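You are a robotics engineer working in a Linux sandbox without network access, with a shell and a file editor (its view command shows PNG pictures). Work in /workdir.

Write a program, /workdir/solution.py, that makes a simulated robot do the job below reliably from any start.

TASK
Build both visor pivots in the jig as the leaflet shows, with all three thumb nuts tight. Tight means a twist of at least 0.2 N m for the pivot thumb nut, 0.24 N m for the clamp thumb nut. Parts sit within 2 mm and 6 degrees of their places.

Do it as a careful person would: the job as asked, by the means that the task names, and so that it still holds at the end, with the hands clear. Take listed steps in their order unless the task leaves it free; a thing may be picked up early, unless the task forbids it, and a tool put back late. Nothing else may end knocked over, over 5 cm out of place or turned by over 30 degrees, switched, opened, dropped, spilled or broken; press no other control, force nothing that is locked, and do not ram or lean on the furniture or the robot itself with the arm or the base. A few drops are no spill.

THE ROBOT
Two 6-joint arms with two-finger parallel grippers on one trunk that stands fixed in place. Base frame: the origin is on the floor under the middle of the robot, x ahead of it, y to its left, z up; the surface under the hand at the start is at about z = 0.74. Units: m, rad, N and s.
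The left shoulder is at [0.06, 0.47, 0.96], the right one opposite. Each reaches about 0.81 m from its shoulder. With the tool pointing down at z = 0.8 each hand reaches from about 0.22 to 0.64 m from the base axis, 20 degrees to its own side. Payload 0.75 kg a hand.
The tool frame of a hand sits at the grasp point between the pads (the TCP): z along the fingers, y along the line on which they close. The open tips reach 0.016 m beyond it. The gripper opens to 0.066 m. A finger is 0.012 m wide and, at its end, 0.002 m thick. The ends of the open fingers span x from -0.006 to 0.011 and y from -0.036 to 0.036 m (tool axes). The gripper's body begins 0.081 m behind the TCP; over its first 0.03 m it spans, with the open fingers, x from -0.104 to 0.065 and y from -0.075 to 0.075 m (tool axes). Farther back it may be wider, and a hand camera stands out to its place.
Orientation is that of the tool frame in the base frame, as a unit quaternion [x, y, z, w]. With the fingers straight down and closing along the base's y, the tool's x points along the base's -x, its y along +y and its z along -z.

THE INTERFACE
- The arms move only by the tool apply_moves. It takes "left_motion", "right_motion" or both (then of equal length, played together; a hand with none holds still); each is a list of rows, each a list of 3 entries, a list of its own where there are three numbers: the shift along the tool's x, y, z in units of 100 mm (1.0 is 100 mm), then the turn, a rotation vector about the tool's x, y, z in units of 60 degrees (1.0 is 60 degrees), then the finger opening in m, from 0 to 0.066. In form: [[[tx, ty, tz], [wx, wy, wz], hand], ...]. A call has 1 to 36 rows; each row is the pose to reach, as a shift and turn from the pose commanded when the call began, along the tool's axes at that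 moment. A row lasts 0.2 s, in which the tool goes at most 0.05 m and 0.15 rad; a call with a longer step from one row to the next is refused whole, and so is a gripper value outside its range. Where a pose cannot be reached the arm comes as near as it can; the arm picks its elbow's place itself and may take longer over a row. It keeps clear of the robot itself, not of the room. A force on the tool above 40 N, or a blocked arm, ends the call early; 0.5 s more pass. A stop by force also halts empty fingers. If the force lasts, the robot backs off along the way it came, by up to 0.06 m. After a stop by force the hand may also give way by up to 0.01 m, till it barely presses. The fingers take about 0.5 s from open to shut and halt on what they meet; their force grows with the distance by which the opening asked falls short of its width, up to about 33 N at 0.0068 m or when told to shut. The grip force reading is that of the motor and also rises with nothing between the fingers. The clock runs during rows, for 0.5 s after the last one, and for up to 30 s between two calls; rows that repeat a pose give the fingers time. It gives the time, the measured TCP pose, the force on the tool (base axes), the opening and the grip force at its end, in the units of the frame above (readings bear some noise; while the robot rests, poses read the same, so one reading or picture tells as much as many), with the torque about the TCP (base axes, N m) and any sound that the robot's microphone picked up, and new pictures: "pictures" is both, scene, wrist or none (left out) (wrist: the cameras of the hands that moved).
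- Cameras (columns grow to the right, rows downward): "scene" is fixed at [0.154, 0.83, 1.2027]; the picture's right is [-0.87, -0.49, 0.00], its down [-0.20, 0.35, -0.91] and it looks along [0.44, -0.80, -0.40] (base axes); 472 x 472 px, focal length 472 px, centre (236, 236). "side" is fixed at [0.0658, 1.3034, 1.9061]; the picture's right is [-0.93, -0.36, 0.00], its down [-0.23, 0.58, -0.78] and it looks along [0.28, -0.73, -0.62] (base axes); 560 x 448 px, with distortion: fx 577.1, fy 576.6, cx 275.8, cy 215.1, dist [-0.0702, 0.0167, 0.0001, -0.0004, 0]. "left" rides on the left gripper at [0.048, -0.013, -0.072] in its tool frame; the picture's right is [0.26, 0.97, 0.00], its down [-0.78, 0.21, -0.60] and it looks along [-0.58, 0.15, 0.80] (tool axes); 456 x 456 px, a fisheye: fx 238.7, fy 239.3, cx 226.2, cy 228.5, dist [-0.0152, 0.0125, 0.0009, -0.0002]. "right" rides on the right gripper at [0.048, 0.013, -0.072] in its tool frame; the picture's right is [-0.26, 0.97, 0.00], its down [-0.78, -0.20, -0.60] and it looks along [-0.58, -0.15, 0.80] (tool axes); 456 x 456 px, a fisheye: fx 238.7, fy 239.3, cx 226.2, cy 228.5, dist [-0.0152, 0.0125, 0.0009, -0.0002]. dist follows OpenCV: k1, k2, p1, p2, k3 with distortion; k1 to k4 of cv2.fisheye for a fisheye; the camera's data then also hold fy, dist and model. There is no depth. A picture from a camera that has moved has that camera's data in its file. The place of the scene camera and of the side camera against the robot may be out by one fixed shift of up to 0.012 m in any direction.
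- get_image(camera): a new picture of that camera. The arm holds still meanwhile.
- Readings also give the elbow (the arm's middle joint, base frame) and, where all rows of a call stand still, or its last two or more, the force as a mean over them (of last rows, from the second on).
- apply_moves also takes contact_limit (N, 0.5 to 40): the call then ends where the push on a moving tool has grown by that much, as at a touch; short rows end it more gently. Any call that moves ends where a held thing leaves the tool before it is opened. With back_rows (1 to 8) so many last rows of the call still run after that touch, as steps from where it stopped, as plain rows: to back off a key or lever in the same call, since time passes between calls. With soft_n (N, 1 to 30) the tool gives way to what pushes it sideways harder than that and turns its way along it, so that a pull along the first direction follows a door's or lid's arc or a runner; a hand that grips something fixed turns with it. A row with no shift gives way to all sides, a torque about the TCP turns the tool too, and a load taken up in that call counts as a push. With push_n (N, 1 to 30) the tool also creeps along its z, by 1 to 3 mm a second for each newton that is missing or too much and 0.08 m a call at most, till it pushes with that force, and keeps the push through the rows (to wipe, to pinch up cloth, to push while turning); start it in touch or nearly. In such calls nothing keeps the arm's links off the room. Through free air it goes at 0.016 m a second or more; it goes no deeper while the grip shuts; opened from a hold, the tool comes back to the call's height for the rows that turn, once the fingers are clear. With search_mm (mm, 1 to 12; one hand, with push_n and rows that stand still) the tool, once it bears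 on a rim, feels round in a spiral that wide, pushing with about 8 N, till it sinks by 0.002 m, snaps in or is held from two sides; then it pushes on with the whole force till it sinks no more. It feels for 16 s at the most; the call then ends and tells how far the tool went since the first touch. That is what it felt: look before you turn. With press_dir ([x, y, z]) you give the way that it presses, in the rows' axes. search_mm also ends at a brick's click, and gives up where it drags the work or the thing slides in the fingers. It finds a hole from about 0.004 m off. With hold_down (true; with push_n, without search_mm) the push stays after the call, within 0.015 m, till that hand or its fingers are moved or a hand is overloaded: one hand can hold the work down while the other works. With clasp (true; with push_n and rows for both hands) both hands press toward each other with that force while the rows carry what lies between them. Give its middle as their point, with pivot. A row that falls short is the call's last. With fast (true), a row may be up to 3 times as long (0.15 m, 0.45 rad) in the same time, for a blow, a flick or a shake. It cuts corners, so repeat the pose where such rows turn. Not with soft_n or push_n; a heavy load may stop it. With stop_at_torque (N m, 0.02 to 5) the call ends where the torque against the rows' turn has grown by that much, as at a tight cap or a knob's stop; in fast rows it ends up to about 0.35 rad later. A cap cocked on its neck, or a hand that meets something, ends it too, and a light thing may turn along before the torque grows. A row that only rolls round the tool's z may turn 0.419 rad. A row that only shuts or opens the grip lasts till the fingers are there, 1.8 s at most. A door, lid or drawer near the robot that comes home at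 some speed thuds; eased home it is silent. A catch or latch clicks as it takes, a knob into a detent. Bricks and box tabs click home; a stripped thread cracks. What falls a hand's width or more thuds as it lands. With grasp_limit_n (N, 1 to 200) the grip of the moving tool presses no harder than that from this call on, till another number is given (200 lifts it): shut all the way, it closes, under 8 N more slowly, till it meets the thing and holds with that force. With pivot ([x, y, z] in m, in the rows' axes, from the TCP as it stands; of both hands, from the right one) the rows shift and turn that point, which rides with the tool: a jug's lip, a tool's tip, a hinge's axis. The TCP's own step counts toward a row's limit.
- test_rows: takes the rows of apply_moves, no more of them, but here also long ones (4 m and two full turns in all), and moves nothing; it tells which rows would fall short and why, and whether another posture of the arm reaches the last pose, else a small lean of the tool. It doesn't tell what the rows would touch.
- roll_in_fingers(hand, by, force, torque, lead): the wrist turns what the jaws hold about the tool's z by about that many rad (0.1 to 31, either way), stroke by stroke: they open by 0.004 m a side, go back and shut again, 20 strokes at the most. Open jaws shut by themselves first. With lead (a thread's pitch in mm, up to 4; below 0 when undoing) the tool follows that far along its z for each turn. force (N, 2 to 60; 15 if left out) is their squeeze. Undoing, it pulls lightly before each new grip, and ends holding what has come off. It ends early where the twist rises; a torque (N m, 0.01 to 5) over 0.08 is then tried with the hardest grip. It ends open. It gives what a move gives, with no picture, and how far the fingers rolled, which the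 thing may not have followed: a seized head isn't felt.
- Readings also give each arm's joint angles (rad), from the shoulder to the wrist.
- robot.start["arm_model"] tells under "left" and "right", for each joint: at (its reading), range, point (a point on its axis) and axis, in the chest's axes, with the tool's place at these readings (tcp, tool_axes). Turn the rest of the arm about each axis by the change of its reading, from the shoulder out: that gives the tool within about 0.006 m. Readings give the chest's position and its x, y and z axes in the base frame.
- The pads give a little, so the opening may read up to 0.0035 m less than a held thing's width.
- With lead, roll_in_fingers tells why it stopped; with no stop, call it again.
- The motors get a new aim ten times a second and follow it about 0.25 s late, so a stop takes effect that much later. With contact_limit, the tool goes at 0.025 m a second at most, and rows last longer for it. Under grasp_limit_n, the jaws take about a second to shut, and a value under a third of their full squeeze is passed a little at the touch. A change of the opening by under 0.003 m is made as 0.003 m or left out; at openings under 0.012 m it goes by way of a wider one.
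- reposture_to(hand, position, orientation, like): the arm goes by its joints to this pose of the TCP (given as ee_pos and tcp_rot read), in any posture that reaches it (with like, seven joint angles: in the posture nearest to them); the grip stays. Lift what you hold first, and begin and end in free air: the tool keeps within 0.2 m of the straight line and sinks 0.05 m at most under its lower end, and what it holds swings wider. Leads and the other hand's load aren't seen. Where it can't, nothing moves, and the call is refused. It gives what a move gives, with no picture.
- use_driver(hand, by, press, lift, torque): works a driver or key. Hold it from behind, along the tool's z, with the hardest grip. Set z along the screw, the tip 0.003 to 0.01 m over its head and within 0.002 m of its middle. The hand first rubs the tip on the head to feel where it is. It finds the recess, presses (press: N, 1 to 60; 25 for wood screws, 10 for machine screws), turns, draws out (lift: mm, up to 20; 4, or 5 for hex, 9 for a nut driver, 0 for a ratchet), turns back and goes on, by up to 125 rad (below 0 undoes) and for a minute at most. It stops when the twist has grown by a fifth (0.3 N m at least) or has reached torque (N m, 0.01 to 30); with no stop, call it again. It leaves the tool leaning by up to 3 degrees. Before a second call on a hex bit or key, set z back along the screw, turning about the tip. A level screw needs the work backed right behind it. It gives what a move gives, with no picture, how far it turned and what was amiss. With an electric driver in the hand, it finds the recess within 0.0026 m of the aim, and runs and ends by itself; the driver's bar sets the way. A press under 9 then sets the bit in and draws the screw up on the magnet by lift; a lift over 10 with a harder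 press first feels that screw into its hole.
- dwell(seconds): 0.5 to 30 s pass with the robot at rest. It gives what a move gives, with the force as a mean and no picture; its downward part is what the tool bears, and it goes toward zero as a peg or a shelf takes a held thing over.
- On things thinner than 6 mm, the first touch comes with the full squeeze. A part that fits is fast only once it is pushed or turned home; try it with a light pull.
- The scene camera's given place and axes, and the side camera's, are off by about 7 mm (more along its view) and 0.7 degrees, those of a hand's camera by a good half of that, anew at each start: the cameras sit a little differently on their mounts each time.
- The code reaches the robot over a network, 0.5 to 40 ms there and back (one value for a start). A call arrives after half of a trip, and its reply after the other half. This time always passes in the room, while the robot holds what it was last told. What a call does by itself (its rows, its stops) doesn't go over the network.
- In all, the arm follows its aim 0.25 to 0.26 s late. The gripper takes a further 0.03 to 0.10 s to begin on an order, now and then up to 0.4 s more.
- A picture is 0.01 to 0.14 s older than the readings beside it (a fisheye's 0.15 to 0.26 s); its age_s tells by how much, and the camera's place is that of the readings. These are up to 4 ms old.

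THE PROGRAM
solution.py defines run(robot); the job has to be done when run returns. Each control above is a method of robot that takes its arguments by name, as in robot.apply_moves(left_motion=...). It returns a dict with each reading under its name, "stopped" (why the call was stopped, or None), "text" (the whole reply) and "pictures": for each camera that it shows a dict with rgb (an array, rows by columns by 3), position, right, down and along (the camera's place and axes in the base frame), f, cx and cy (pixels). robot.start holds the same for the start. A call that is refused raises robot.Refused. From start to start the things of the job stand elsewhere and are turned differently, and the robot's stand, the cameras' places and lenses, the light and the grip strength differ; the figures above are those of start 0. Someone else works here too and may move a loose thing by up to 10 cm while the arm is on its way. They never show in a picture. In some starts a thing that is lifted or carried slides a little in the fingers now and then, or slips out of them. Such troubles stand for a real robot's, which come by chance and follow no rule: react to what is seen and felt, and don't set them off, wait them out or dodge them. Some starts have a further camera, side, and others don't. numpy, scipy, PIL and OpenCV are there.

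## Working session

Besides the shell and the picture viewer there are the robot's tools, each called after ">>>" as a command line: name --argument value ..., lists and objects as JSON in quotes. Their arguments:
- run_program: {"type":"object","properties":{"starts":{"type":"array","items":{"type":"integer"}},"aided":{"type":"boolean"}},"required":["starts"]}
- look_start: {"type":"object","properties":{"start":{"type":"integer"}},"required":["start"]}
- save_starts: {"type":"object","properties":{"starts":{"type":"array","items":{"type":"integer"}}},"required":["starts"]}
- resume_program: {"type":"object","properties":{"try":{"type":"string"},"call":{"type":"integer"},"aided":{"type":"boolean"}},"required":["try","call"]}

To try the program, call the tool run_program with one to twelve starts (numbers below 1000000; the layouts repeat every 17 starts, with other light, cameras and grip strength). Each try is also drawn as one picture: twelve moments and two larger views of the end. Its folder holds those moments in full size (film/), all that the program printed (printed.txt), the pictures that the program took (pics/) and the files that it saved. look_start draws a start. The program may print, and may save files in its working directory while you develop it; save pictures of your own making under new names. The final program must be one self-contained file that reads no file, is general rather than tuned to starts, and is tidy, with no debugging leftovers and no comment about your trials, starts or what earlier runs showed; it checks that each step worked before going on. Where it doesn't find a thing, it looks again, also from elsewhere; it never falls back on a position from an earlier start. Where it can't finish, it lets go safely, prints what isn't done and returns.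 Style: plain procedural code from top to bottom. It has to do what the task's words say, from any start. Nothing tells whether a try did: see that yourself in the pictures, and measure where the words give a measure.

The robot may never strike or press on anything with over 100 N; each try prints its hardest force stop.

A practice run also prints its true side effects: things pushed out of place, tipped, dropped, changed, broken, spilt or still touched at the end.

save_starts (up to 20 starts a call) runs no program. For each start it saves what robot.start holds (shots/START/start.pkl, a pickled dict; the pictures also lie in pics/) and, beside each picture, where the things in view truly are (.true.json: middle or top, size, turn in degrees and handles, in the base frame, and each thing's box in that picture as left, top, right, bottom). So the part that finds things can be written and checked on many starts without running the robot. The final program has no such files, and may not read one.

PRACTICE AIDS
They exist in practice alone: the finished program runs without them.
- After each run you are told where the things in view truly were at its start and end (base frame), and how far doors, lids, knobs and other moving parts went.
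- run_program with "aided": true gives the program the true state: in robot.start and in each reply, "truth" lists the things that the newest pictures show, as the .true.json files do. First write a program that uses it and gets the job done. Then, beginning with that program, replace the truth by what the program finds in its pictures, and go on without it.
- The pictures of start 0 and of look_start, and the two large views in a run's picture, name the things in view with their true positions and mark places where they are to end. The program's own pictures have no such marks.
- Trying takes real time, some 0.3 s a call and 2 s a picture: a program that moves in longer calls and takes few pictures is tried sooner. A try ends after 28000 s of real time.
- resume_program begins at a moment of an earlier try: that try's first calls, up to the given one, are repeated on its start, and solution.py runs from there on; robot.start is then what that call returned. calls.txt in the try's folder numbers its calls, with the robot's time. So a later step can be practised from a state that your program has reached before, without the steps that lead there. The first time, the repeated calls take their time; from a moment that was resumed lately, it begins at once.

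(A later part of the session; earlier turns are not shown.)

```bash
cd /workdir; export OMP_NUM_THREADS=1 OPENBLAS_NUM_THREADS=1; wc -l src/*.py; python w/lint.py; cat w/t_plan.py
```

```text
    73 src/a_head.py
   348 src/b_arm.py
   342 src/c_cam.py
   233 src/d_find.py
    48 src/dev.py
   140 src/e_part.py
   320 src/f_grip.py
   732 src/g_work.py
  2236 total
unused: ['BRASS', 'time', 'true_parts']
long lines [2118, 2133, 2135, 2138, 2142, 2150, 2153]
import sys,time;sys.path.insert(0,'w')
from data import *
import os;os.chdir('/tmp')
g=lib(*sorted(glob.glob('/workdir/src/[a-z]_*.py')),'/workdir/src/dev.py');G=type('G',(),g);g['note']=lambda *a:None
for r in sys.argv[1:] or RUNS:
    D,th=calibrated(g,r);G.state.update(things=th,built=[]);G.TRUTH.clear()
    for t in truths(D):G.TRUTH[t['name'],round(t['centre'][1],2)]=t
    G.state['loose']=G.true_parts();t0=time.time()
    P=[];j0=G.show(th['jig'])
    try:
        for k in range(8):
            p=G.next_move()
            if not p: break
            if p[0] is G.pull_jig:
                P.append(p[1][0]+'%d,%d'%tuple(p[2][:2]));th['jig']=G.shift(*p[2])@th['jig']
            else:
                P.append(p[1][0]+' PUSH end%d %.2f lean%.2f'%(p[2],p[3],max(G.tilt_of(T@G.DOWN) for T in G.push_path(*p[1:]))));th['jig']=G.swung(p[2],p[3])
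    except Exception as e: print(r,e,P);continue
    print('%2d'%(int(r.split('start')[1])%17),'front',G.state['front'],j0[[0,1,3]].round(),P,G.show(th['jig'])[[0,1,3]].round(),'in',round(G.apply(th['jig'],G.SHAPES['jig']['corners'])[:,0].min()-G.state['front']),'%.1fs'%(time.time()-t0))
    if os.environ.get('Q'): continue
    lev=lambda x:740+8*any(G.is_over(h,x) for h in G.HANDS)
    for p in G.state['loose']:
        c=G.apply(p['pose'],G.SHAPES[p['kind']]['corners'])
        if max(lev(x) for x in c)>741: p['pose'][2,3]=748
    o=[]
    for kind,side in G.STEPS:
        place=G.apply(th['jig'],G.fitting_point(kind,side));other=G.apply(th['jig'],G.fitting_point(kind,1-side))
        part=min((p for p in G.state['loose'] if p['kind']==kind),key=lambda p:(other-place)[1]*G.middle_of(p)[1]);s=kind[:3]+':'
        for k in range(3):
            pl=G.plan_fitting(part,side)
            if pl: s+=pl[0][0].upper();break
            t0=time.time();pl=G.plan_move(part,G.fitters(kind,side))
            if not pl: s+='NONE';break
            s+=pl[0][0]+'%d'%np.degrees(G.tilt_of(pl[1]@G.DOWN))+('(%ds)'%(time.time()-t0) if time.time()-t0>3 else '');T=pl[3]@G.inv(pl[1]);part['pose']=G.flat(*T[:2,3],lev(T[:3,3]),G.yaw_of(T))
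        o.append(s);G.state['loose']=[p for p in G.state['loose'] if p is not part]
    print('    ',*o,flush=True)
```

```bash
cd /workdir; cat src/g_work.py
```

```text
# ---------------------------------------------------------------- the jig and what goes on it

# For each part: its place on the back plate (plate and clamp nut: on the jig), the direction from which the pads
# close on it there (None: any), and the pins that it meets on its way down, each as the part's height over its
# place when it meets the pin, the place of the hole along the part, and how freely the arm may shake then.
PLACES = dict(plate=((54, 0, DECK), 0, [(6.0, 0, 1)]),
              clamp=((0, 0, 27), None, [(15.5, 0, 1)]),
              pawl=((47, 16, 8, -0.03), 0, [(8.0, 0, 1)]),
              buffer=((32, 2, 8), np.pi / 2, [(8.0, 0, 1)]),
              catch=((30, -16, 8), 0, [(8.0, 10, 1)]),
              wheel=((0, 0, 8), 0, [(29.0, 0, 1), (9.5, 0, 0.8)]),
              cover=((0, 0, 18), 0, [(19.0, 0, 1), (6.0, 56, 0.5)]),
              nut=((0, 0, 26), None, [(11.0, 0, 1)]))
TWISTS = dict(clamp=0.24, nut=0.2)       # N m, at least
STEPS = [(kind, side) for kind, sides in zip(PLACES, [(0, 1), (0,)] + [(1, 0), (0, 1)] * 3) for side in sides]


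def place_of(kind, side):
    """A part's pose on the jig."""
    under = np.eye(4) if kind in ('plate', 'clamp') else shift(*PLACES['plate'][0])
    return turn(z=side * np.pi) @ under @ flat(*PLACES[kind][0])


def is_built(kind, side):
    return any(other == kind and (T[0, 3] < 0) == side for other, T in state['built'])


def steps_left():
    return [job for job in STEPS if not is_built(*job)]


def fitting_point(kind, side):
    return apply(place_of(kind, side), [GRIPS[kind][0], 0, 0])


def fitters(kind, side):
    """The hands that reach a part's place from straight above."""
    point = apply(state['things']['jig'], fitting_point(kind, side))
    return [hand for hand in HANDS if norm((point - arms[hand]['shoulder'])[:2]) < REACH - 17]


def see_work(view, radius=14):
    """Fits the jig, with what is built on it, to a view; the pivot under the hand counts most.
    Tells whether it was there."""
    hold, jig = arms[view['hand']]['holds'], state['things']['jig']
    others = [(hold['kind'], view_tool(view) @ hold['pose'])] if hold else []
    under = (inv(jig) @ view_tool(view))[0, 3]
    SHAPES['work'] = joined([('jig', np.eye(4), 0.3 if len(state['built']) > 1 else 1)] + [
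        (kind, T, 0.3 if kind == 'clamp' else 1 if T[0, 3] * under > -1000 else 0.05) for kind, T in state['built']])
    jig, spread = flat(*jig[:2, 3], TABLE, yaw_of(jig)), [5, 5, 2, 0.01, 0.01, 0.05]
    starts = [jig @ turn(z=a) for a in np.arange(-(radius // 10), radius // 10 + 1) * 0.02]
    start = slide('work', starts, view, radius, others, blur=1 + radius / 20)[0][1]
    starts = [jig] + [start @ shift(*d) for d in ((0, 0), (2.5, 0), (-2.5, 0), (0, 2), (0, -2))]
    result = max((fit('work', T, [view], spread, others, reaches=(3, 2)) for T in starts), key=lambda r: r['score'])
    level = flat(*result['pose'][:2, 3], TABLE, yaw_of(result['pose']))
    result = fit('work', result['pose'], [view], spread, others, level, reaches=(2, 1.5, 1.5))
    note('   work', unstep(inv(state['things']['jig']) @ result['pose']) * [1, 1, 1, 1e3, 1e3, 1e3],  #D
         round(result['score'], 2), round(result['seen'], 2))  #D
    if result['score'] > 0.35:
        state['things']['jig'] = result['pose']
    return result['score'] > 0.35


def overview(hand, x, y, lean):
    arms[hand]['opening'] = OPEN
    return look_from(hand, within_reach(hand, shift(x, y, 915) @ turn(y=-lean) @ DOWN))


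def find_jig(views):
    """Finds the jig again in views from high up, wherever it has been pushed, and then from close by."""
    before = state['things']['jig']
    yaws = yaw_of(before) + np.radians(np.arange(-87, 88, 3))
    for jig in (best_place('jig', fixture_map(views), yaws, -0.7, before[:2, 3], 160), before):
        state['things']['jig'], middle = jig, apply(jig, [0, 0, DECK])
        hand = views[-1]['hand']
        view = look_from(hand, viewpoint(hand, middle, 110, 0, 0))
        keep('drawn', view)  #D
        note('jig at', show(jig))  #D
        if see_work(view, 30):
            return
    raise Trouble('the jig is not to be found')


# ---------------------------------------------------------------- bringing the jig within reach

# The jig's moves are planned on a grid of stands, each a place on the table (x + iy) and a yaw.
STAND_STEP = np.array([6.0, 6.0, 0.3])
STAND_GRID = (57, 81, 9)
OWN_STAND = (46, 40, 4)
PUSHED_AT, SWINGS_ABOUT = 105.0, -70.0       # along the jig


def as_complex(points):
    return points[..., 0] + 1j * points[..., 1]


def look_up(image, places):
    return image[tuple(cells_of(np.c_[places.real, places.imag]).T)]


def cost_of_stands(at, yaw, spare):
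    """How awkward the work would be with the jig standing so; endless where some place on it is out of reach."""
    points = at + np.exp(1j * yaw) * as_complex(np.array([[fitting_point(*job)] for job in STEPS]))
    left, right = (abs(points - as_complex(arms[hand]['shoulder'])) + spare for hand in HANDS)
    from_right = np.array([(side != (np.sin(yaw) < 0)) | (kind == 'clamp') for kind, side in STEPS])
    passed_over = (np.where(from_right, right, left) > REACH - 15).sum(0)
    inside = at.real - 130 * abs(np.cos(yaw)) - 50 * abs(np.sin(yaw)) - state['front'] - spare
    in_reach = (np.minimum(left, right).max(0) < REACH - 19) & (points.real.min(0) > TRUNK + 46 + spare)
    return np.where(in_reach & (inside > -10), 25 * passed_over + 4 * (4 - inside).clip(0), np.inf)


def tolls_of(at, yaw, own):
    """What it costs to pass through each stand: little over the bare table, much where loose parts lie."""
    plan, covered = floor_plan('jig'), np.zeros((2, len(at)))
    plan[:cells_of(np.array([state['front'] - 15, 0]))[0]] = 8
    for angle in np.unique(yaw):
        outline = apply(turn(z=angle), np.c_[box(-133, 133, -53, 53), np.zeros(4)])[:, 1::-1] / CELL + 60
        under = cv2.fillConvexPoly(np.zeros((121, 121), np.float32), np.round(outline).astype(np.int32), 1)
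        for row, height in zip(covered, (8, TAKEN)):
            row[yaw == angle] = look_up(cv2.filter2D(np.float32(plan == height), -1, under), at[yaw == angle])
    barred, parts = covered
    return np.where(barred < barred[own] + 0.5, 180 * (parts > 0.5) + 6 * (barred > 0.5), np.inf)


def moves_from(at, yaw, own):
    """Each pull and push: what it is from the jig's own stand, and for all stands where it leads and what it costs.
    An arm is strong enough for these only near the line to its shoulder."""
    def index(places, yaws):
        steps = np.c_[places.real - at[0].real, places.imag - at[0].imag, yaws - yaw[0]] / STAND_STEP
        return np.ravel_multi_index(tuple(steps.round().astype(int).T), STAND_GRID, 'clip').astype(np.int32)

    toll, crowded = tolls_of(at, yaw, own), cv2.dilate(floor_plan('jig'), np.ones((15, 15))) > 0
    for hand, way, slant in product(HANDS, (1, -1), (0, 0.24, -0.24)):
        line = as_complex(arms[hand]['shoulder']) - at
        along, cost = way * line / abs(line) * np.exp(1j * slant), 90.0
        for length in range(6, 181, 6):
            to, far = index(at + along * length, yaw), np.maximum(abs(line), abs(line - along * length))
            cost = cost + toll[to] + 3.5 - way + 5 * abs(slant) + np.where(far < REACH + 105, far > REACH + 40, np.inf)
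            if length == 18 or length > 18 and length % 12 == 0:
                d = along[own] * length
                yield (pull_jig, hand, np.array([d.real, d.imag, 0])), to, np.float32(cost)
    for hand, end, sense in product(HANDS, (1, -1), (1, -1)):
        pivot, lever = at + SWINGS_ABOUT * end * np.exp(1j * yaw), end * (PUSHED_AT - SWINGS_ABOUT - 65j * sense)
        cost = np.where(look_up(crowded, pivot + lever * np.exp(1j * yaw)), np.inf, 150)
        for angle in sense * STAND_STEP[2] * np.arange(4):
            heading = np.exp(1j * (yaw + angle))
            to = index(pivot - SWINGS_ABOUT * end * heading, yaw + angle)
            line = pivot + lever * heading - as_complex(arms[hand]['shoulder'])
            across, beyond = abs(np.cos(np.angle(line / heading))), (abs(line) - REACH + 14).clip(0)
            cost = cost + np.where((across < 0.8) & (beyond < 100), 15 * across + beyond / 5 + 4 * toll[to], np.inf)
            if angle:
                yield (push_jig, hand, end, angle), to, np.float32(cost)


def next_move():
    """The first move on the cheapest way to a good stand, as an action and its arguments; None if the jig has one."""
    jig, own = state['things']['jig'], np.ravel_multi_index(OWN_STAND, STAND_GRID)
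    steps = (np.indices(STAND_GRID).reshape(3, -1).T - OWN_STAND) * STAND_STEP
    at, yaw = as_complex(jig[:2, 3] + steps[:, :2]), yaw_of(jig) + steps[:, 2]
    moves, value = list(moves_from(at, yaw, own)), np.float32(cost_of_stands(at, yaw, 10 * steps.any(1)))
    stay = value[own]
    for _ in range(5):
        for _, to, cost in moves:
            value = np.minimum(value, cost + value[to])
    note('plan', value[own], stay, show(jig), 'front', state['front'])  #D
    if value[own] == np.inf:
        raise Trouble('there is no room to bring the jig within reach')
    return min(moves, key=lambda m: m[2][own] + value[m[1][own]])[0] if value[own] < stay else None


def swung(end, angle):
    """The jig's pose when a push from the side at one end (1 or -1) has swung it by this angle."""
    return state['things']['jig'] @ shift(SWINGS_ABOUT * end) @ turn(z=angle) @ shift(-SWINGS_ABOUT * end)


def push_path(hand, end, angle):
    """The poses with which shut fingers come up to the jig's side, swing it and leave it."""
    toward = np.sign(end * angle)
    for way, face in ((1, 11), (-1, 5)):
        touch = flat(PUSHED_AT * end, -toward * (50 + face), 6 + TIP, -way * toward * np.pi / 2) @ DOWN
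        stages = [(0, 12)] + [(k, 0) for k in np.linspace(0, 1.05, 7)] + [(1.05, 14)]
        path = [within_reach(hand, swung(end, angle * k) @ touch @ shift(-way * back), REACH - 14) for k, back in stages]
        if all(reachable(hand, T, REACH) for T in path):
            return path
    raise Trouble('the %s hand cannot swing the jig' % hand)


def look_at_jig(hand, goal):
    view = look_from(hand, goal)
    keep('stud', view)  #D
    if not see_work(view, 25):
        raise Trouble('the jig is not where it was')


def push_jig(hand, end, angle):
    """Swings the jig by pushing one end of it aside."""
    use(hand)
    arms[hand]['opening'] = OPEN
    look_at_jig(hand, raised(hand, push_path(hand, end, angle)[0], TABLE + 80))
    set_fingers(hand, 0, grasp_limit_n=200)
    path = push_path(hand, end, angle)
    note('push', hand, end, angle, show(path[0] @ DOWN), show(path[-2] @ DOWN))  #D
    if not settle_at(hand, path[0], 2.5):
        return
    move(hand, path[1], pace=8)
    move(hand, *path[2:-1], pace=6, force=13 * unit((path[1] - path[0])[:3, 3]) + [0, 0, 3])
    note('   pushed', pose_gap(path[-2], tool(hand))[:3], np.array(state['reply'][hand + '_ft_force']))  #D
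    move(hand, shift(*(path[-1] - path[-2])[:2, 3], 4) @ tool(hand))
    draw_back(hand)
    state['things']['jig'] = swung(end, angle)


def pull_jig(hand, d):
    """Takes the jig by its middle stud, or the nut on it, with one pad behind it, and slides it by d."""
    use(hand)
    stud = apply(state['things']['jig'], [0, 0, 32])
    out = unit((stud - arms[hand]['shoulder']) * [1, 1, 0])
    line = d * np.sign(d @ out)
    for lean in np.arange(0, 1.0, 0.04):
        G = turn(z=np.arctan2(line[1], line[0])) @ turn(y=-lean) @ turn(z=np.pi / 2) @ DOWN @ shift(-4, 0, 5 - TIP)
        if all(reachable(hand, shift(*stud + d * k) @ G, REACH - 12) for k in (0, 1)):
            break
    arms[hand]['opening'] = opening = 28 + 20 * (len(state['built']) > 2)
    look_at_jig(hand, shift(*stud) @ G @ shift(z=-45))
    stud = apply(state['things']['jig'], [0, 0, 30 + 5 * lean + (5 + 8 * lean) * bool(state['built'])])
    note('pull', hand, stud, d, lean)  #D
    if not settle_at(hand, shift(*stud) @ G, 2.5):
        return
    set_fingers(hand, 0, grasp_limit_n=200)
    start = tool(hand)
    for _ in range(5):
        if gap_of(hand) < 3 or move(hand, shift(*d) @ start, pace=4, rest=1, force=15 * unit(d) + [0, 0, 9]):
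            break
    bear(hand, [tool(hand)], None)
    note('   pulled', (tool(hand) - start)[:3, 3], gap_of(hand))  #D
    state['things']['jig'] = shift(*(tool(hand) - start)[:2, 3]) @ state['things']['jig']
    let_go(hand, opening)


def place_jig():
    """Pulls and swings the jig till the hands reach all places on it from straight above."""
    for _ in range(10):
        best = next_move()
        if best is None:
            return
        action, hand, *arguments = best
        action(hand, *arguments)
        x, y = state['things']['jig'][:2, 3]
        find_jig([overview(hand, x - 30 - 40 * k, y + 50 * k, 0) for k in (-1, 1)])
    if not all(fitters(*job) for job in STEPS):
        raise Trouble('the jig does not come within reach')


# ---------------------------------------------------------------- fitting parts

def plan_fitting(part, side):
    """A grip with which a hand can both take a part and fit it: (hand, grip, opening, pose on the jig), or None."""
    kind, things, found = part['kind'], standing(part), []
    closing = PLACES[kind][1]
    for hand in fitters(kind, side) if part['flat'] else ():
        for spin in spins(kind):
            G = grip_on(kind, spin)
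            opening, gap = free_opening(part['pose'] @ G, GRIPS[kind][2], things)
            if gap < 2 or not reachable(hand, part['pose'] @ G):
                continue
            ways = spins(kind)[::3] if closing is None else [closing, closing + np.pi]
            for way in ways if SHAPES[kind].get('round') else [spin]:
                end = state['things']['jig'] @ place_of(kind, side) @ grip_on(kind, way)
                if reachable(hand, end, REACH - 6):
                    cost = sum(abs(posture(hand, T)[5]) for T in (part['pose'] @ G, end)) - gap * 4
                    found.append((cost, hand, G, opening, way))
    return min(found, key=lambda c: c[0])[1:] if found else None


def aim(hand, kind, side, way, offset):
    """The tool's pose that holds the part at this offset from its place."""
    held = arms[hand]['holds']['pose']
    goal = state['things']['jig'] @ place_of(kind, side) @ offset
    if SHAPES[kind].get('round'):
        goal = goal @ turn(z=way - yaw_of(inv(held) @ DOWN))
    return goal @ inv(held)


def error_of(hand, kind, side):
    """The held part's pose to its place."""
    return inv(state['things']['jig'] @ place_of(kind, side)) @ tool(hand) @ arms[hand]['holds']['pose']


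def see_both(hand):
    """Finds the held part and the work in a picture."""
    view, hold = take_view(hand), arms[hand]['holds']
    found = in_hand(hand, view, 2) > 0.35, see_work(view)
    keep('over', view, kind=hold['kind'], held=hold['pose'], jig=state['things']['jig'], built=list(state['built']))  #D
    if not all(found):
        raise Trouble('the %s is not where it should be' % ('jig' if found[0] else hold['kind']))
< truncated lines 298-405 >
...x(most, felt)
        if most >= twist or k > 3 and most < 0.15:
            break
    return most


def over_stud(hand, kind, side, height):
    """The tool's pose, turned as it is now, with its axis on a stud and the pads at a nut of this height."""
    point = apply(state['things']['jig'] @ place_of(kind, side), [0, 0, height + GRIPS[kind][1] + TIP])
    return flat(*point, yaw_of(tool(hand) @ DOWN)) @ DOWN


def reach_round(hand, kind, side, height, angle):
    """Opens the hand, rolls it to an angle and brings it round a nut again. Gives the nut's height as then seen."""
    arms[hand]['opening'], arms[hand]['landings'] = GRIPS[kind][2] + 18, 2
    play(hand, [command_of(hand), lifted(hand, command_of(hand), 4)])
    roll(hand, angle)
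    poise(hand, over_stud(hand, kind, side, height) @ shift(-3.5), 0, tolerance=1.3)
    view = take_view(hand)
    seen = on_its_pin(kind, side, view, height) if see_work(view) else None
    report(kind, side)  #D
    return max(0, height - 0.8 if seen is None else seen[2, 3])


def screw_down(hand, kind, side, height):
    """Runs a nut down its stud with a light grip, stroke by stroke, and then tightens it.
    The wrist's friction is part of the twist that it shows, so that has to pass the twist that is asked."""
    heights, twists, snug = [], [], False
    for _ in range(24):
        height = reach_round(hand, kind, side, height, -2.7)
        heights.append(height)
        note('    stroke', round(height, 1), snug)  #D
        if snug:
            twists.append(tighten(hand, TWISTS[kind] + 0.18))
            snug = twists[-1] > 0.15
        else:
            set_fingers(hand, 0, rest=0, grasp_limit_n=16)
            if gap_of(hand) < GRIPS[kind][2] - 8:
                raise Trouble('the %s is not on its stud' % kind)
            stalled = len(heights) < 2 or 2.5 < height > heights[-2] - 0.3
            bear(hand, [over_stud(hand, kind, side, height - 1)], 0 if stalled else None)
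            stopped = roll(hand, 2.7, stop_at_torque=0.1 if height < 2.5 else 0.2)['stopped']
            snug = stopped and height < 2.5 or max(heights[-2:]) < 1
        bear(hand, [tool(hand)], None)
        if twists and max(twists) >= TWISTS[kind] + max(0.08, 0.21 - 0.03 * sum(twist > 0.15 for twist in twists)):
            return
    raise Trouble('the %s does not come tight' % kind)


def knurl_turn(before, after):
    """The angle by which the 24 teeth of the clamp nut have turned between two views from one place."""
    angles = np.radians(np.arange(360))
    rim = [np.c_[r * np.cos(angles), r * np.sin(angles), np.full(360, 16)] for r in (14.4, 15, 15.6, 16.2)]
    pixels = project(before, apply(inv(camera(before)) @ state['things']['jig'] @ place_of('clamp', 0), rim))
    first, second = (np.fft.fft(sample(prepare(view)['sharp'], pixels), axis=1)[:, 20:29] for view in (before, after))
    return np.angle((first * second.conj()).sum()) / 24


def clamp_holds(hand):
    """Rests the open fingers on the jig, either side of the clamp nut, and watches whether the nut turns back."""
    rests = [state['things']['jig'] @ flat(0, 0, DECK + TIP, yaw + aside) @ DOWN @ shift(-4)
             for aside in (0, 0.4, -0.4) for yaw in (0, np.pi)]
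    rest = next((T for T in rests if reachable(hand, T, REACH - 4)), None)
    if rest is None:
        raise Trouble('the %s hand does not reach the middle of the jig' % hand)
    let_go(hand, 50)
    move(hand, rest @ shift(z=-45))
    if not settle_at(hand, rest @ shift(z=-5), 2.5):
        raise Trouble('the %s hand does not get down beside the clamp nut' % hand)
    press_down(hand, 7, 3)
    call('dwell', seconds=2)
    before = take_view(hand)
    call('dwell', seconds=8)
    after = take_view(hand)
    see_work(after)
    keep('watch', before, jig=state['things']['jig'], built=list(state['built']))  #D
    keep('watch', after, jig=state['things']['jig'], built=list(state['built']))  #D
    note('   WATCH %.2f' % np.degrees(knurl_turn(before, after)), 'Fz', push_of(hand), pose_gap(rest, tool(hand))[:3])  #D
    report('clamp', 0)  #D
    draw_back(hand, 24)
    return abs(knurl_turn(before, after)) < 0.006


def unscrew_clamp(hand):
    """Runs the clamp nut up its stud till it lies loose on top of the thread. Gives its height then."""
    height = 0.0
    for stroke in range(8):
        height = min(7.5, reach_round(hand, 'clamp', 0, height, 2.7) + 1.1)
        set_fingers(hand, 0, rest=0, grasp_limit_n=16 if stroke else 200)
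        bear(hand, [over_stud(hand, 'clamp', 0, height)], None)
        roll(hand, -2.7)
        note('    unscrewed', round(height, 1), round(gap_of(hand), 1))  #D
    return height


def secure_clamp(hand):
    """A clamp nut that feels tight may yet work loose. It is then undone and run on afresh."""
    for _ in range(5):
        if clamp_holds(hand):
            return
        screw_down(hand, 'clamp', 0, unscrew_clamp(hand))


def check_clamp():
    """Tries the clamp nut once more between the finished pivots, since the work on the jig may have eased it."""
    hand, G, _ = hover_over('clamp', 0, (0.4, np.pi + 0.4))
    set_fingers(hand, 50, rest=0)
    if not settle_at(hand, state['things']['jig'] @ place_of('clamp', 0) @ G, 2.5):
        raise Trouble('the %s hand does not get to the clamp nut' % hand)
    angle = arms[hand]['sense'] * read_joints(hand)[5]
    for _ in range(8):
        twist = tighten(hand, TWISTS['clamp'] + 0.18)
        bear(hand, [tool(hand)], None)
        report('clamp', 0)  #D
        if twist > TWISTS['clamp'] + 0.15:
            return let_go(hand, 44)
        reach_round(hand, 'clamp', 0, 0, angle)
    raise Trouble('the clamp nut does not come tight')


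def finish(hand, kind, side, height):
    """Lets go of a fitted part, or first screws it down, and looks whether it sits in its place."""
    if kind in TWISTS:
        screw_down(hand, kind, side, height)
    if kind == 'clamp':
        secure_clamp(hand)
    let_go(hand, GRIPS[kind][2] + 9)
    arms[hand]['opening'] = OPEN
    view = look_from(hand, raised(hand, shift(*tool(hand)[:2, 0] * -10) @ tool(hand), tool(hand)[2, 3] + 5))
    state['built'].append((kind, place_of(kind, side)))
    seen = on_its_pin(kind, side, view) if see_work(view) else None
    report(kind, side)  #D
    if seen is None or kind not in TWISTS and not sits(kind, seen):
        state['built'].pop()
        raise Trouble('the %s does not sit in its place' % kind)
    state['mistaken'] = []


def hover_over(kind, side, ways=()):
    """Finds the work from above a part's place. Gives the hand, its grip on a part there, and the view."""
    def effort(hand, G):
        wound_up = arms[hand]['sense'] * posture(hand, place @ G)[5] > 2
        return norm(pose_gap(place @ G, tool(hand)) * [1, 1, 1, 40, 40, 40]) + 1000 * wound_up * (kind in TWISTS)

    place = state['things']['jig'] @ place_of(kind, side)
    grips = [(hand, grip_on(kind, spin)) for hand in HANDS for spin in ways or spins(kind)]
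    grips = [(hand, G) for hand, G in grips if reachable(hand, place @ G, REACH - 6)]
    if not grips:
        raise Trouble('no hand reaches the place of the %s' % kind)
    hand, G = min(grips, key=lambda grip: effort(*grip))
    use(hand)
    arms[hand]['opening'] = OPEN
    view = look_from(hand, place @ G @ shift(z=-38))
    if not see_work(view):
        raise Trouble('the jig is not where it was')
    return hand, G, view


def square_pawl(side):
    """A pawl is free to swing on its pin. Squares it between the pads where it has swung. Gives the last view of it."""
    for limit in (0.045, 0.06, 0.09, 0.09):
        hand, G, view = hover_over('pawl', side)
        seen = on_its_pin('pawl', side, view)
        report('pawl', side)  #D
        if seen is None:
            make_sure_of('pawl', side)
        elif -0.055 < yaw_of(seen) < limit:
            return view
        else:
            goal = state['things']['jig'] @ place_of('pawl', side) @ shift(1.4, 0, 1.5) @ G
            set_fingers(hand, 19, rest=0)
            if settle_at(hand, shift(z=6) @ goal):
                move(hand, goal, pace=14, rest=1)
                note('   arrive', pose_gap(goal, tool(hand))[:3], 'Fz', push_of(hand))  #D
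                set_fingers(hand, 0, grasp_limit_n=200)
                bear(hand, [tool(hand)], None)
                let_go(hand, 19)
    raise Trouble('the pawl does not lie square on its pin')


def check_pivot(side):
    """Squares a pivot's pawl and sees that the small parts beside it are still on their pins."""
    view = square_pawl(side)
    missed = [kind for kind in ('buffer', 'catch') if is_built(kind, side) and on_its_pin(kind, side, view) is None]
    for kind in missed:
        make_sure_of(kind, side)


def make_sure_of(kind, side):
    """Looks for a fitted part from right above it, and strikes it from the work if it is gone."""
    if on_its_pin(kind, side, hover_over(kind, side)[2]) is None:
        state['built'] = [(other, T) for other, T in state['built'] if (other, T[0, 3] < 0) != (kind, side)]
        raise Trouble('the %s has come off its pin' % kind)


def found_in_place(kind, side):
    """After a mishap: looks whether the part sits on its pin all the same. Gives the hand and its height, or None."""
    hand, _, view = hover_over(kind, side)
    seen = on_its_pin(kind, side, view, 4 * (kind in TWISTS))
    if seen is None or not (seen[2, 3] < 9.5 if kind in TWISTS else sits(kind, seen)):
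        return None
    state['loose'] = [part for part in state['loose'] if part['kind'] != kind or not is_over('jig', middle_of(part))]
    return hand, seen[2, 3]


# ---------------------------------------------------------------- the job

def survey():
    """Views of the whole table, half of them by each hand; each time from other places."""
    views, aside = [], (0, 50, -40, 25)[state['surveys'] % 4]
    state['surveys'] += 1
    for hand, edge, inward in (('left', 560, -1), ('right', -460, 1)):
        use(hand)
        for x, lean, ys in ((300, 0, (0, 200, 400)), (425, 0, (480, 300, 100)), (545, 0.35, (0, 200, 400))):
            views += [overview(hand, x + abs(aside) / 3, edge + inward * (y + aside), lean) for y in ys]
        balance_colours(hand, [view for view in views if view['hand'] == hand])
    for view in views:  #D
        keep('survey', view)  #D
    return views


def jig_views(hand, jig):
    """Views of the jig with the hand turned and leant in many ways."""
    use(hand)
    centre, views = apply(jig, [0, 0, DECK]), []
    out = centre - arms[hand]['shoulder']
    for spin, lean, tip, distance in ((0, 0, 0, 130), (-1.2, 0.5, 0.3, 100), (-2.4, 0.3, -0.3, 140),
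                                      (0, 0.7, 0, 80), (1.2, 0.5, -0.35, 100), (2.4, 0.3, 0.3, 140)):
        for more in np.arange(0, 1, 0.05):
            T = shift(*centre) @ turn(z=np.arctan2(out[1], out[0])) @ turn(y=-lean - more) @ turn(x=tip) \
                @ turn(z=spin) @ DOWN @ shift(-10, 0, -distance)
            if reachable(hand, T, REACH - 4):
                views.append(look_from(hand, T))
                break
    for view in views:  #D
        keep('jig', view)  #D
    return views


def take_stock():
    """Finds the jig, the boards and all loose parts; the first time also the errors of the arms."""
    views = survey()
    if 'things' in state:
        find_jig(views)
        for hand, board in find_boards(fixture_map(views)).items():
            note('board', hand, show(board), show(state['things'][hand]))  #D
            if norm((board - state['things'][hand])[:2, 3]) > 10:
                state['things'][hand] = board
    else:
        for hand in HANDS:
            find_mount(hand, [view for view in views if view['hand'] == hand])
        things = find_fixtures(fixture_map(views))
        all_views = views + jig_views('right', things['jig']) + jig_views('left', things['jig'])
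        calibrate(all_views, things, (36, 10))
        things.update(find_boards(fixture_map(views)))
        calibrate(all_views, things, (10, 0))
        state['things'] = things
    state['loose'] = find_parts(views)


def fetch(kind, side):
    """Gets a part into a hand that can fit it, first moving it to a better spot if need be."""
    place, other = (apply(state['things']['jig'], fitting_point(kind, k)) for k in (side, 1 - side))
    parts = [part for part in state['loose'] if part['kind'] == kind]
    if not parts:
        raise Trouble('no %s is to be seen' % kind)
    part = min(parts, key=lambda p: (other - place)[1] * middle_of(p)[1] - 1e6 * is_over('jig', middle_of(p)))
    for _ in range(6):
        examine(part)
        plan = plan_fitting(part, side)
        if plan is None:
            lay_aside(part, fitters(kind, side))
        elif take(plan[0], part, *plan[1:3]):
            return plan[0], plan[3]
        if not any(other is part for other in state['loose']):
            part = state['loose'][-1]
    raise Trouble('the %s cannot be taken' % kind)


def do_step(kind, side, after_mishap):
    if not state['built'] or not all(fitters(*job) for job in STEPS):
        place_jig()
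    fitted = found_in_place(kind, side) if after_mishap else None
    if fitted is None:
        for part in [part for part in state['loose'] if part['kind'] == kind and is_over('jig', middle_of(part))]:
            examine(part)
            lay_aside(part, fitters(kind, side))
        if kind in ('buffer', 'wheel', 'cover'):
            check_pivot(side)
        hand, way = fetch(kind, side)
        fitted = hand, fit_part(hand, kind, side, way)
    finish(fitted[0], kind, side, fitted[1])


def run(robot):
    state.update(robot=robot, reply=robot.start, built=[], loose=[], mistaken=[], surveys=0)
    for hand in HANDS:
        set_up_arm(hand, robot.start)
    mishaps, unsure, checked = [], True, False
    while not checked and mishaps.count(steps_left()) < 4 and len(mishaps) < 14:
        try:
            if unsure:
                for hand in HANDS:
                    free_hand(hand)
                take_stock()
            unsure = False
            snap((steps_left() + ['check'])[0])  #D
            if steps_left():
                do_step(*steps_left()[0], steps_left() in mishaps)
            else:
                check_clamp()
                checked = True
        except (Trouble, robot.Refused) as trouble:
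            print('Mishap:', trouble)
            note('MISHAP', trouble)  #D
            mishaps.append(steps_left())
            unsure = True
    for hand in HANDS:
        for action in (free_hand, park):
            try:
                action(hand)
            except (Trouble, robot.Refused) as trouble:
                print('Mishap:', trouble)
    left_over = ['%s %d' % (kind, side + 1) for kind, side in steps_left()]
    if checked:
        print('Both pivots are built and all three nuts are tight.')
    else:
        print('Not done: ' + ', '.join(left_over + ['the last check of the clamp nut']))
```

```bash
cd /workdir; sed -n 296,408p src/g_work.py
```

```text
    if not all(found):
        raise Trouble('the %s is not where it should be' % ('jig' if found[0] else hold['kind']))
    if tilt_of(DOWN @ hold['pose']) > 0.25:
        raise Trouble('the %s has tipped in the fingers' % hold['kind'])


def caught(hand):
    """Nudges the held part sideways and back. Tells whether a stud has kept it from following."""
    bear(hand, [tool(hand)], None)
    q, before = command_of(hand), tool(hand)[:2, 3]
    aside = q + np.eye(6)[0] * 12 / norm(before - arms[hand]['shoulder'][:2])
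    play(hand, [(q + aside) / 2, aside, aside])
    moved = norm(tool(hand)[:2, 3] - before)
    note('     nudge', round(moved, 1), np.array(state['reply'][hand + '_ft_force']))  #D
    play(hand, [q, q])
    return moved < 6.5


def find_pin(hand, kind, side, way, level, hole, vigour):
    """Sets the held part down on a pin, each time where the hole is then most likely to meet it, till it sinks.
    A hole far along the part is met by swinging the part about the pin that it is on already."""
    def miss():
        return apply(error_of(hand, kind, side), [hole, 0, 0]) - [hole, 0, level]

    def borne():
        return push_of(hand) > 5.5

    line, swings = np.arange(-3, 3.01, 0.2), hole > 30
    spots = np.stack(np.meshgrid(line * (not swings), line), -1)
    along_tool = spots @ (inv(state['things']['jig'] @ place_of(kind, side)) @ tool(hand))[:2, :2]
    chance = np.exp(-norm(along_tool / [1.2, 0.65]) ** 2) + 0.04 * np.exp(-norm(spots / 2.5) ** 2)
    arms[hand]['landings'], sunk = 1, -2.6 if kind == 'nut' else -3.3
    for _ in range(6 if swings else 13):
        x, y = spots.reshape(-1, 2)[cv2.GaussianBlur(chance, (0, 0), 2.5).argmax()]
        goal = aim(hand, kind, side, way, flat(0, 0, level, y / hole) if swings else shift(x, y, level))
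        poise(hand, goal, 3, vigour, 1.5 if level > 25 else 0.6 + 0.6 * swings, apply(arms[hand]['holds']['pose'], [hole, 0, 0]))
        sink(hand, max(2, miss()[2] + 4.3))
        note('     sunk', miss(), 'Fz', state['reply'][hand + '_ft_force'][2])  #D
        if miss()[2] > -3.3 and (miss()[2] < -1 or push_of(hand) < 4.7):
            sink(hand, 3)
        if swings and miss()[2] > sunk:
            play(hand, [command_of(hand) + np.eye(6)[5] * 0.01 * k for k in (2, 3, 4, 4, 2, 0, -2, -3, -4, -4, -2, 0, 0)])
            note('     swept', miss(), 'Fz', push_of(hand))  #D
        see_both(hand)
        if -4.5 < miss()[2] < -1.5 and (miss()[2] < sunk) == borne() and (kind not in TWISTS or not borne()):
            sink(hand, 3)
            see_both(hand)
        note('   peck', level, np.array([x, y]), miss(), unstep(error_of(hand, kind, side))[3:] * 1e3,  #D
             'F', np.array(state['reply'][hand + '_ft_force']), arms[hand]['landing'] * 1e3)  #D
        chance *= 1 - 0.85 * np.exp(-(norm(spots - miss()[:2] * [not swings, 1]) / 0.8) ** 4)
        if miss()[2] < sunk and (caught(hand) if kind in TWISTS else miss()[2] < -4.5 or not borne()):
            return
    raise Trouble('the %s does not go onto its pin' % kind)


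def fit_part(hand, kind, side, way):
    """Carries the held part to its place and pushes it home, or as far as its thread. Gives its height then."""
    pins = PLACES[kind][2]
    travel(hand, aim(hand, kind, side, way, shift(z=pins[0][0] + 11)))
    renew_command(hand)
    see_both(hand)
    note('   hover', unstep(error_of(hand, kind, side)) * [1, 1, 1, 1e3, 1e3, 1e3])  #D
    for k, pin in enumerate(pins):
        if k:
            press_down(hand, error_of(hand, kind, side)[2, 3] - pin[0] - 4, 0)
        find_pin(hand, kind, side, way, *pin)
    press_down(hand, error_of(hand, kind, side)[2, 3] - 5 * (kind in TWISTS), 3)
    note('   home', unstep(error_of(hand, kind, side)) * [1, 1, 1, 1e3, 1e3, 1e3],  #D
         'F', np.array(state['reply'][hand + '_ft_force']))  #D
    height = error_of(hand, kind, side)[2, 3]
    if kind not in TWISTS and height > 3.2 and push_of(hand) > 9:
        raise Trouble('the %s does not go down on its pin' % kind)
    bear(hand, [tool(hand)], None)
    arms[hand]['holds'] = None
    return height


def on_its_pin(kind, side, view, height=0.0):
    """Fits a part that should sit this high over its place. Gives its pose to the place, or None."""
    jig = state['things']['jig']
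    place, others = jig @ place_of(kind, side), [(other, jig @ T) for other, T in state['built']]
    spread = [0.4, 0.4, 3, 0.02, 0.02, 0.001 if SHAPES[kind].get('round') else 0.1]
    starts = [place @ flat(0, 0, height + z, yaw) for z in (0, 2.5, -2 if height else 6)
              for yaw in ((0, 0.1, -0.1, 0.2, 0.33) if kind == 'pawl' else (0,))]
    others = [other for other in others if norm(other[1][:3, 3] - place[:3, 3]) > 1]
    view = in_colour(kind, view)
    result = max((fit_in_colour(kind, T, [view], spread, others=others) for T in starts), key=lambda r: r['score'])
    keep('placed', view, kind=kind, pose=result['pose'], jig=jig, built=list(state['built']))  #D
    note('   placed', kind, unstep(inv(place) @ result['pose']) * [1, 1, 1, 1e3, 1e3, 1e3], round(result['score'], 2))  #D
    return inv(place) @ result['pose'] if result['score'] > (0.55 if kind in ('pawl', 'buffer') else 0.44) else None


def sits(kind, seen):
    """Whether a part, as seen on its pin, is all the way down. A picture tells the height of a small one less well."""
    return seen is not None and seen[2, 3] < (2.5 if SHAPES[kind]['size'] > 25 else 5)


def tighten(hand, twist):
    """Turns a nut on with the hardest grip till the wrist's give shows this twist. Gives the most that it showed."""
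    arm, most = arms[hand], 0.0
    renew_command(hand)
    set_fingers(hand, 0, grasp_limit_n=200)
    gap = gap_of(hand)
    for k in range(16):
        angle = arm['sense'] * command_of(hand)[5] + 0.05
        if roll(hand, angle)['stopped'] or gap_of(hand) < gap - 1.5:
            break
        felt = WRIST_STIFFNESS * (angle - arm['sense'] * read_joints(hand)[5])
        note('     twist', round(angle, 2), round(felt, 2), state['reply'][hand + '_torque'][2], round(gap_of(hand), 1))  #D
        most = max(most, felt)
        if most >= twist or k > 3 and most < 0.15:
            break
    return most
```

```bash
cd /workdir; export OMP_NUM_THREADS=1 OPENBLAS_NUM_THREADS=1; time timeout 560 python w/t_plan.py 2>&1 | tail -40
```

```text
 0 front 282.5 [509.  -8. 156.] ['r-58,-60', 'r PUSH end1 -0.90 lean0.34', 'l-39,45', 'r-57,-43'] [400. -27. 105.] in 37 4.2s
     pla:L pla:R cla:R paw:r7R paw:l7L buf:L buf:R cat:R cat:L whe:L whe:R cov:r0R cov:L nut:L nut:R
 1 front 237.5 [474. -47. 135.] ['l-37,46', 'r-37,-46'] [399. -47. 135.] in 35 2.8s
     pla:L pla:R cla:R paw:R paw:L buf:L buf:R cat:R cat:L whe:L whe:R cov:R cov:L nut:l14L nut:R
 2 front 235.0 [483. 206.  24.] [] [483. 206.  24.] in 109 0.8s
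     pla:L pla:r0L cla:r7L paw:r0L paw:L buf:L buf:r0L cat:r0L cat:L whe:L whe:r0L cov:r7L cov:L nut:L nut:r0L
 3 front 235.0 [549.  -5.   1.] ['l-34,33', 'l-111,108'] [402. 137.   1.] in 37 2.7s
     pla:L pla:r0L cla:r0L paw:r0L paw:L buf:L buf:r0L cat:L cat:r0L whe:L whe:r0L cov:r0L cov:L nut:L nut:r0L
 4 front 287.5 [517.  36. 167.] ['r-69,-47', 'r PUSH end1 -0.90 lean0.50', 'r-87,-63'] [398. -27. 116.] in 10 3.7s
     pla:L pla:R cla:R paw:R paw:L buf:L buf:R cat:R cat:L whe:L whe:R cov:R cov:NONE nut:L nut:R
 5 front 230.0 [533. -35.  96.] ['r-73,-40', 'l-55,46'] [405. -29.  96.] in 113 1.6s
     pla:L pla:R cla:R paw:R paw:L buf:L buf:R cat:R cat:L whe:L whe:R cov:R cov:L nut:L nut:R
 7 front 235.0 [459. 111. 149.] ['l-21,11', 'l-15,8', 'l17,-16', 'r-69,-65', 'r PUSH end-1 -0.90 lean0.58'] [319.  15.  98.] in 17 3.3s
     pla:L pla:R cla:R paw:R paw:L buf:L buf:r0R cat:R cat:L whe:L whe:R cov:R cov:L nut:L nut:R
 8 front 292.5 [512.  -0.  90.] ['r-50,-32', 'l-29,37', 'r-22,-28'] [409. -23.  90.] in 67 2.1s
     pla:L pla:R cla:R paw:R paw:L buf:l7L buf:R cat:R cat:L whe:L whe:R cov:R cov:l22L nut:L nut:R
 9 front 242.5 [459. 124.  55.] [] [459. 124.  55.] in 101 0.5s
     pla:L pla:r0L cla:r0L paw:r0L paw:L buf:L buf:r0L cat:r0L cat:L whe:L whe:r0L cov:r0L cov:L nut:L nut:r0L
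10 front 245.0 [422.  70. 176.] ['l-34,63'] [388. 134. 176.] in 9 1.0s
     pla:L pla:r0L cla:r29L paw:l0L paw:r0L buf:L buf:r0L cat:r0L cat:L whe:L whe:r0L cov:r0L cov:L nut:L nut:r0L
12 front 245.0 [ 425. -136.  174.] ['r-13,-12'] [ 411. -148.  174.] in 32 1.1s
     pla:l0R pla:R cla:R paw:l0R paw:R buf:l0R buf:R cat:R cat:l0R whe:l0R whe:R cov:R cov:l0R nut:l0R nut:R
13 front 202.5 [423.  92. 158.] ['l-41,43'] [381. 135. 158.] in 39 1.1s
     pla:L pla:r0L cla:r0L paw:r0L paw:L buf:L buf:r0L cat:r0L cat:L whe:L whe:r0L cov:r0L cov:L nut:L nut:r0L
14 front 242.5 [476. 122. 119.] ['l-64,53'] [411. 176. 119.] in 62 1.0s
     pla:L pla:r0L cla:r0L paw:r0L paw:L buf:L buf:r0L cat:r0L cat:l0L whe:L whe:r0L cov:r0L cov:L nut:L nut:r0L
15 front 237.5 [487.  27.   4.] ['l-91,94'] [396. 122.   4.] in 25 1.0s
     pla:L pla:r0L cla:r0L paw:r0L paw:L buf:L buf:r0L cat:L cat:r0L whe:L whe:r0L cov:r0L cov:L nut:L nut:r0L
real	2m4.958s
user	2m2.420s
sys	0m1.317s
```

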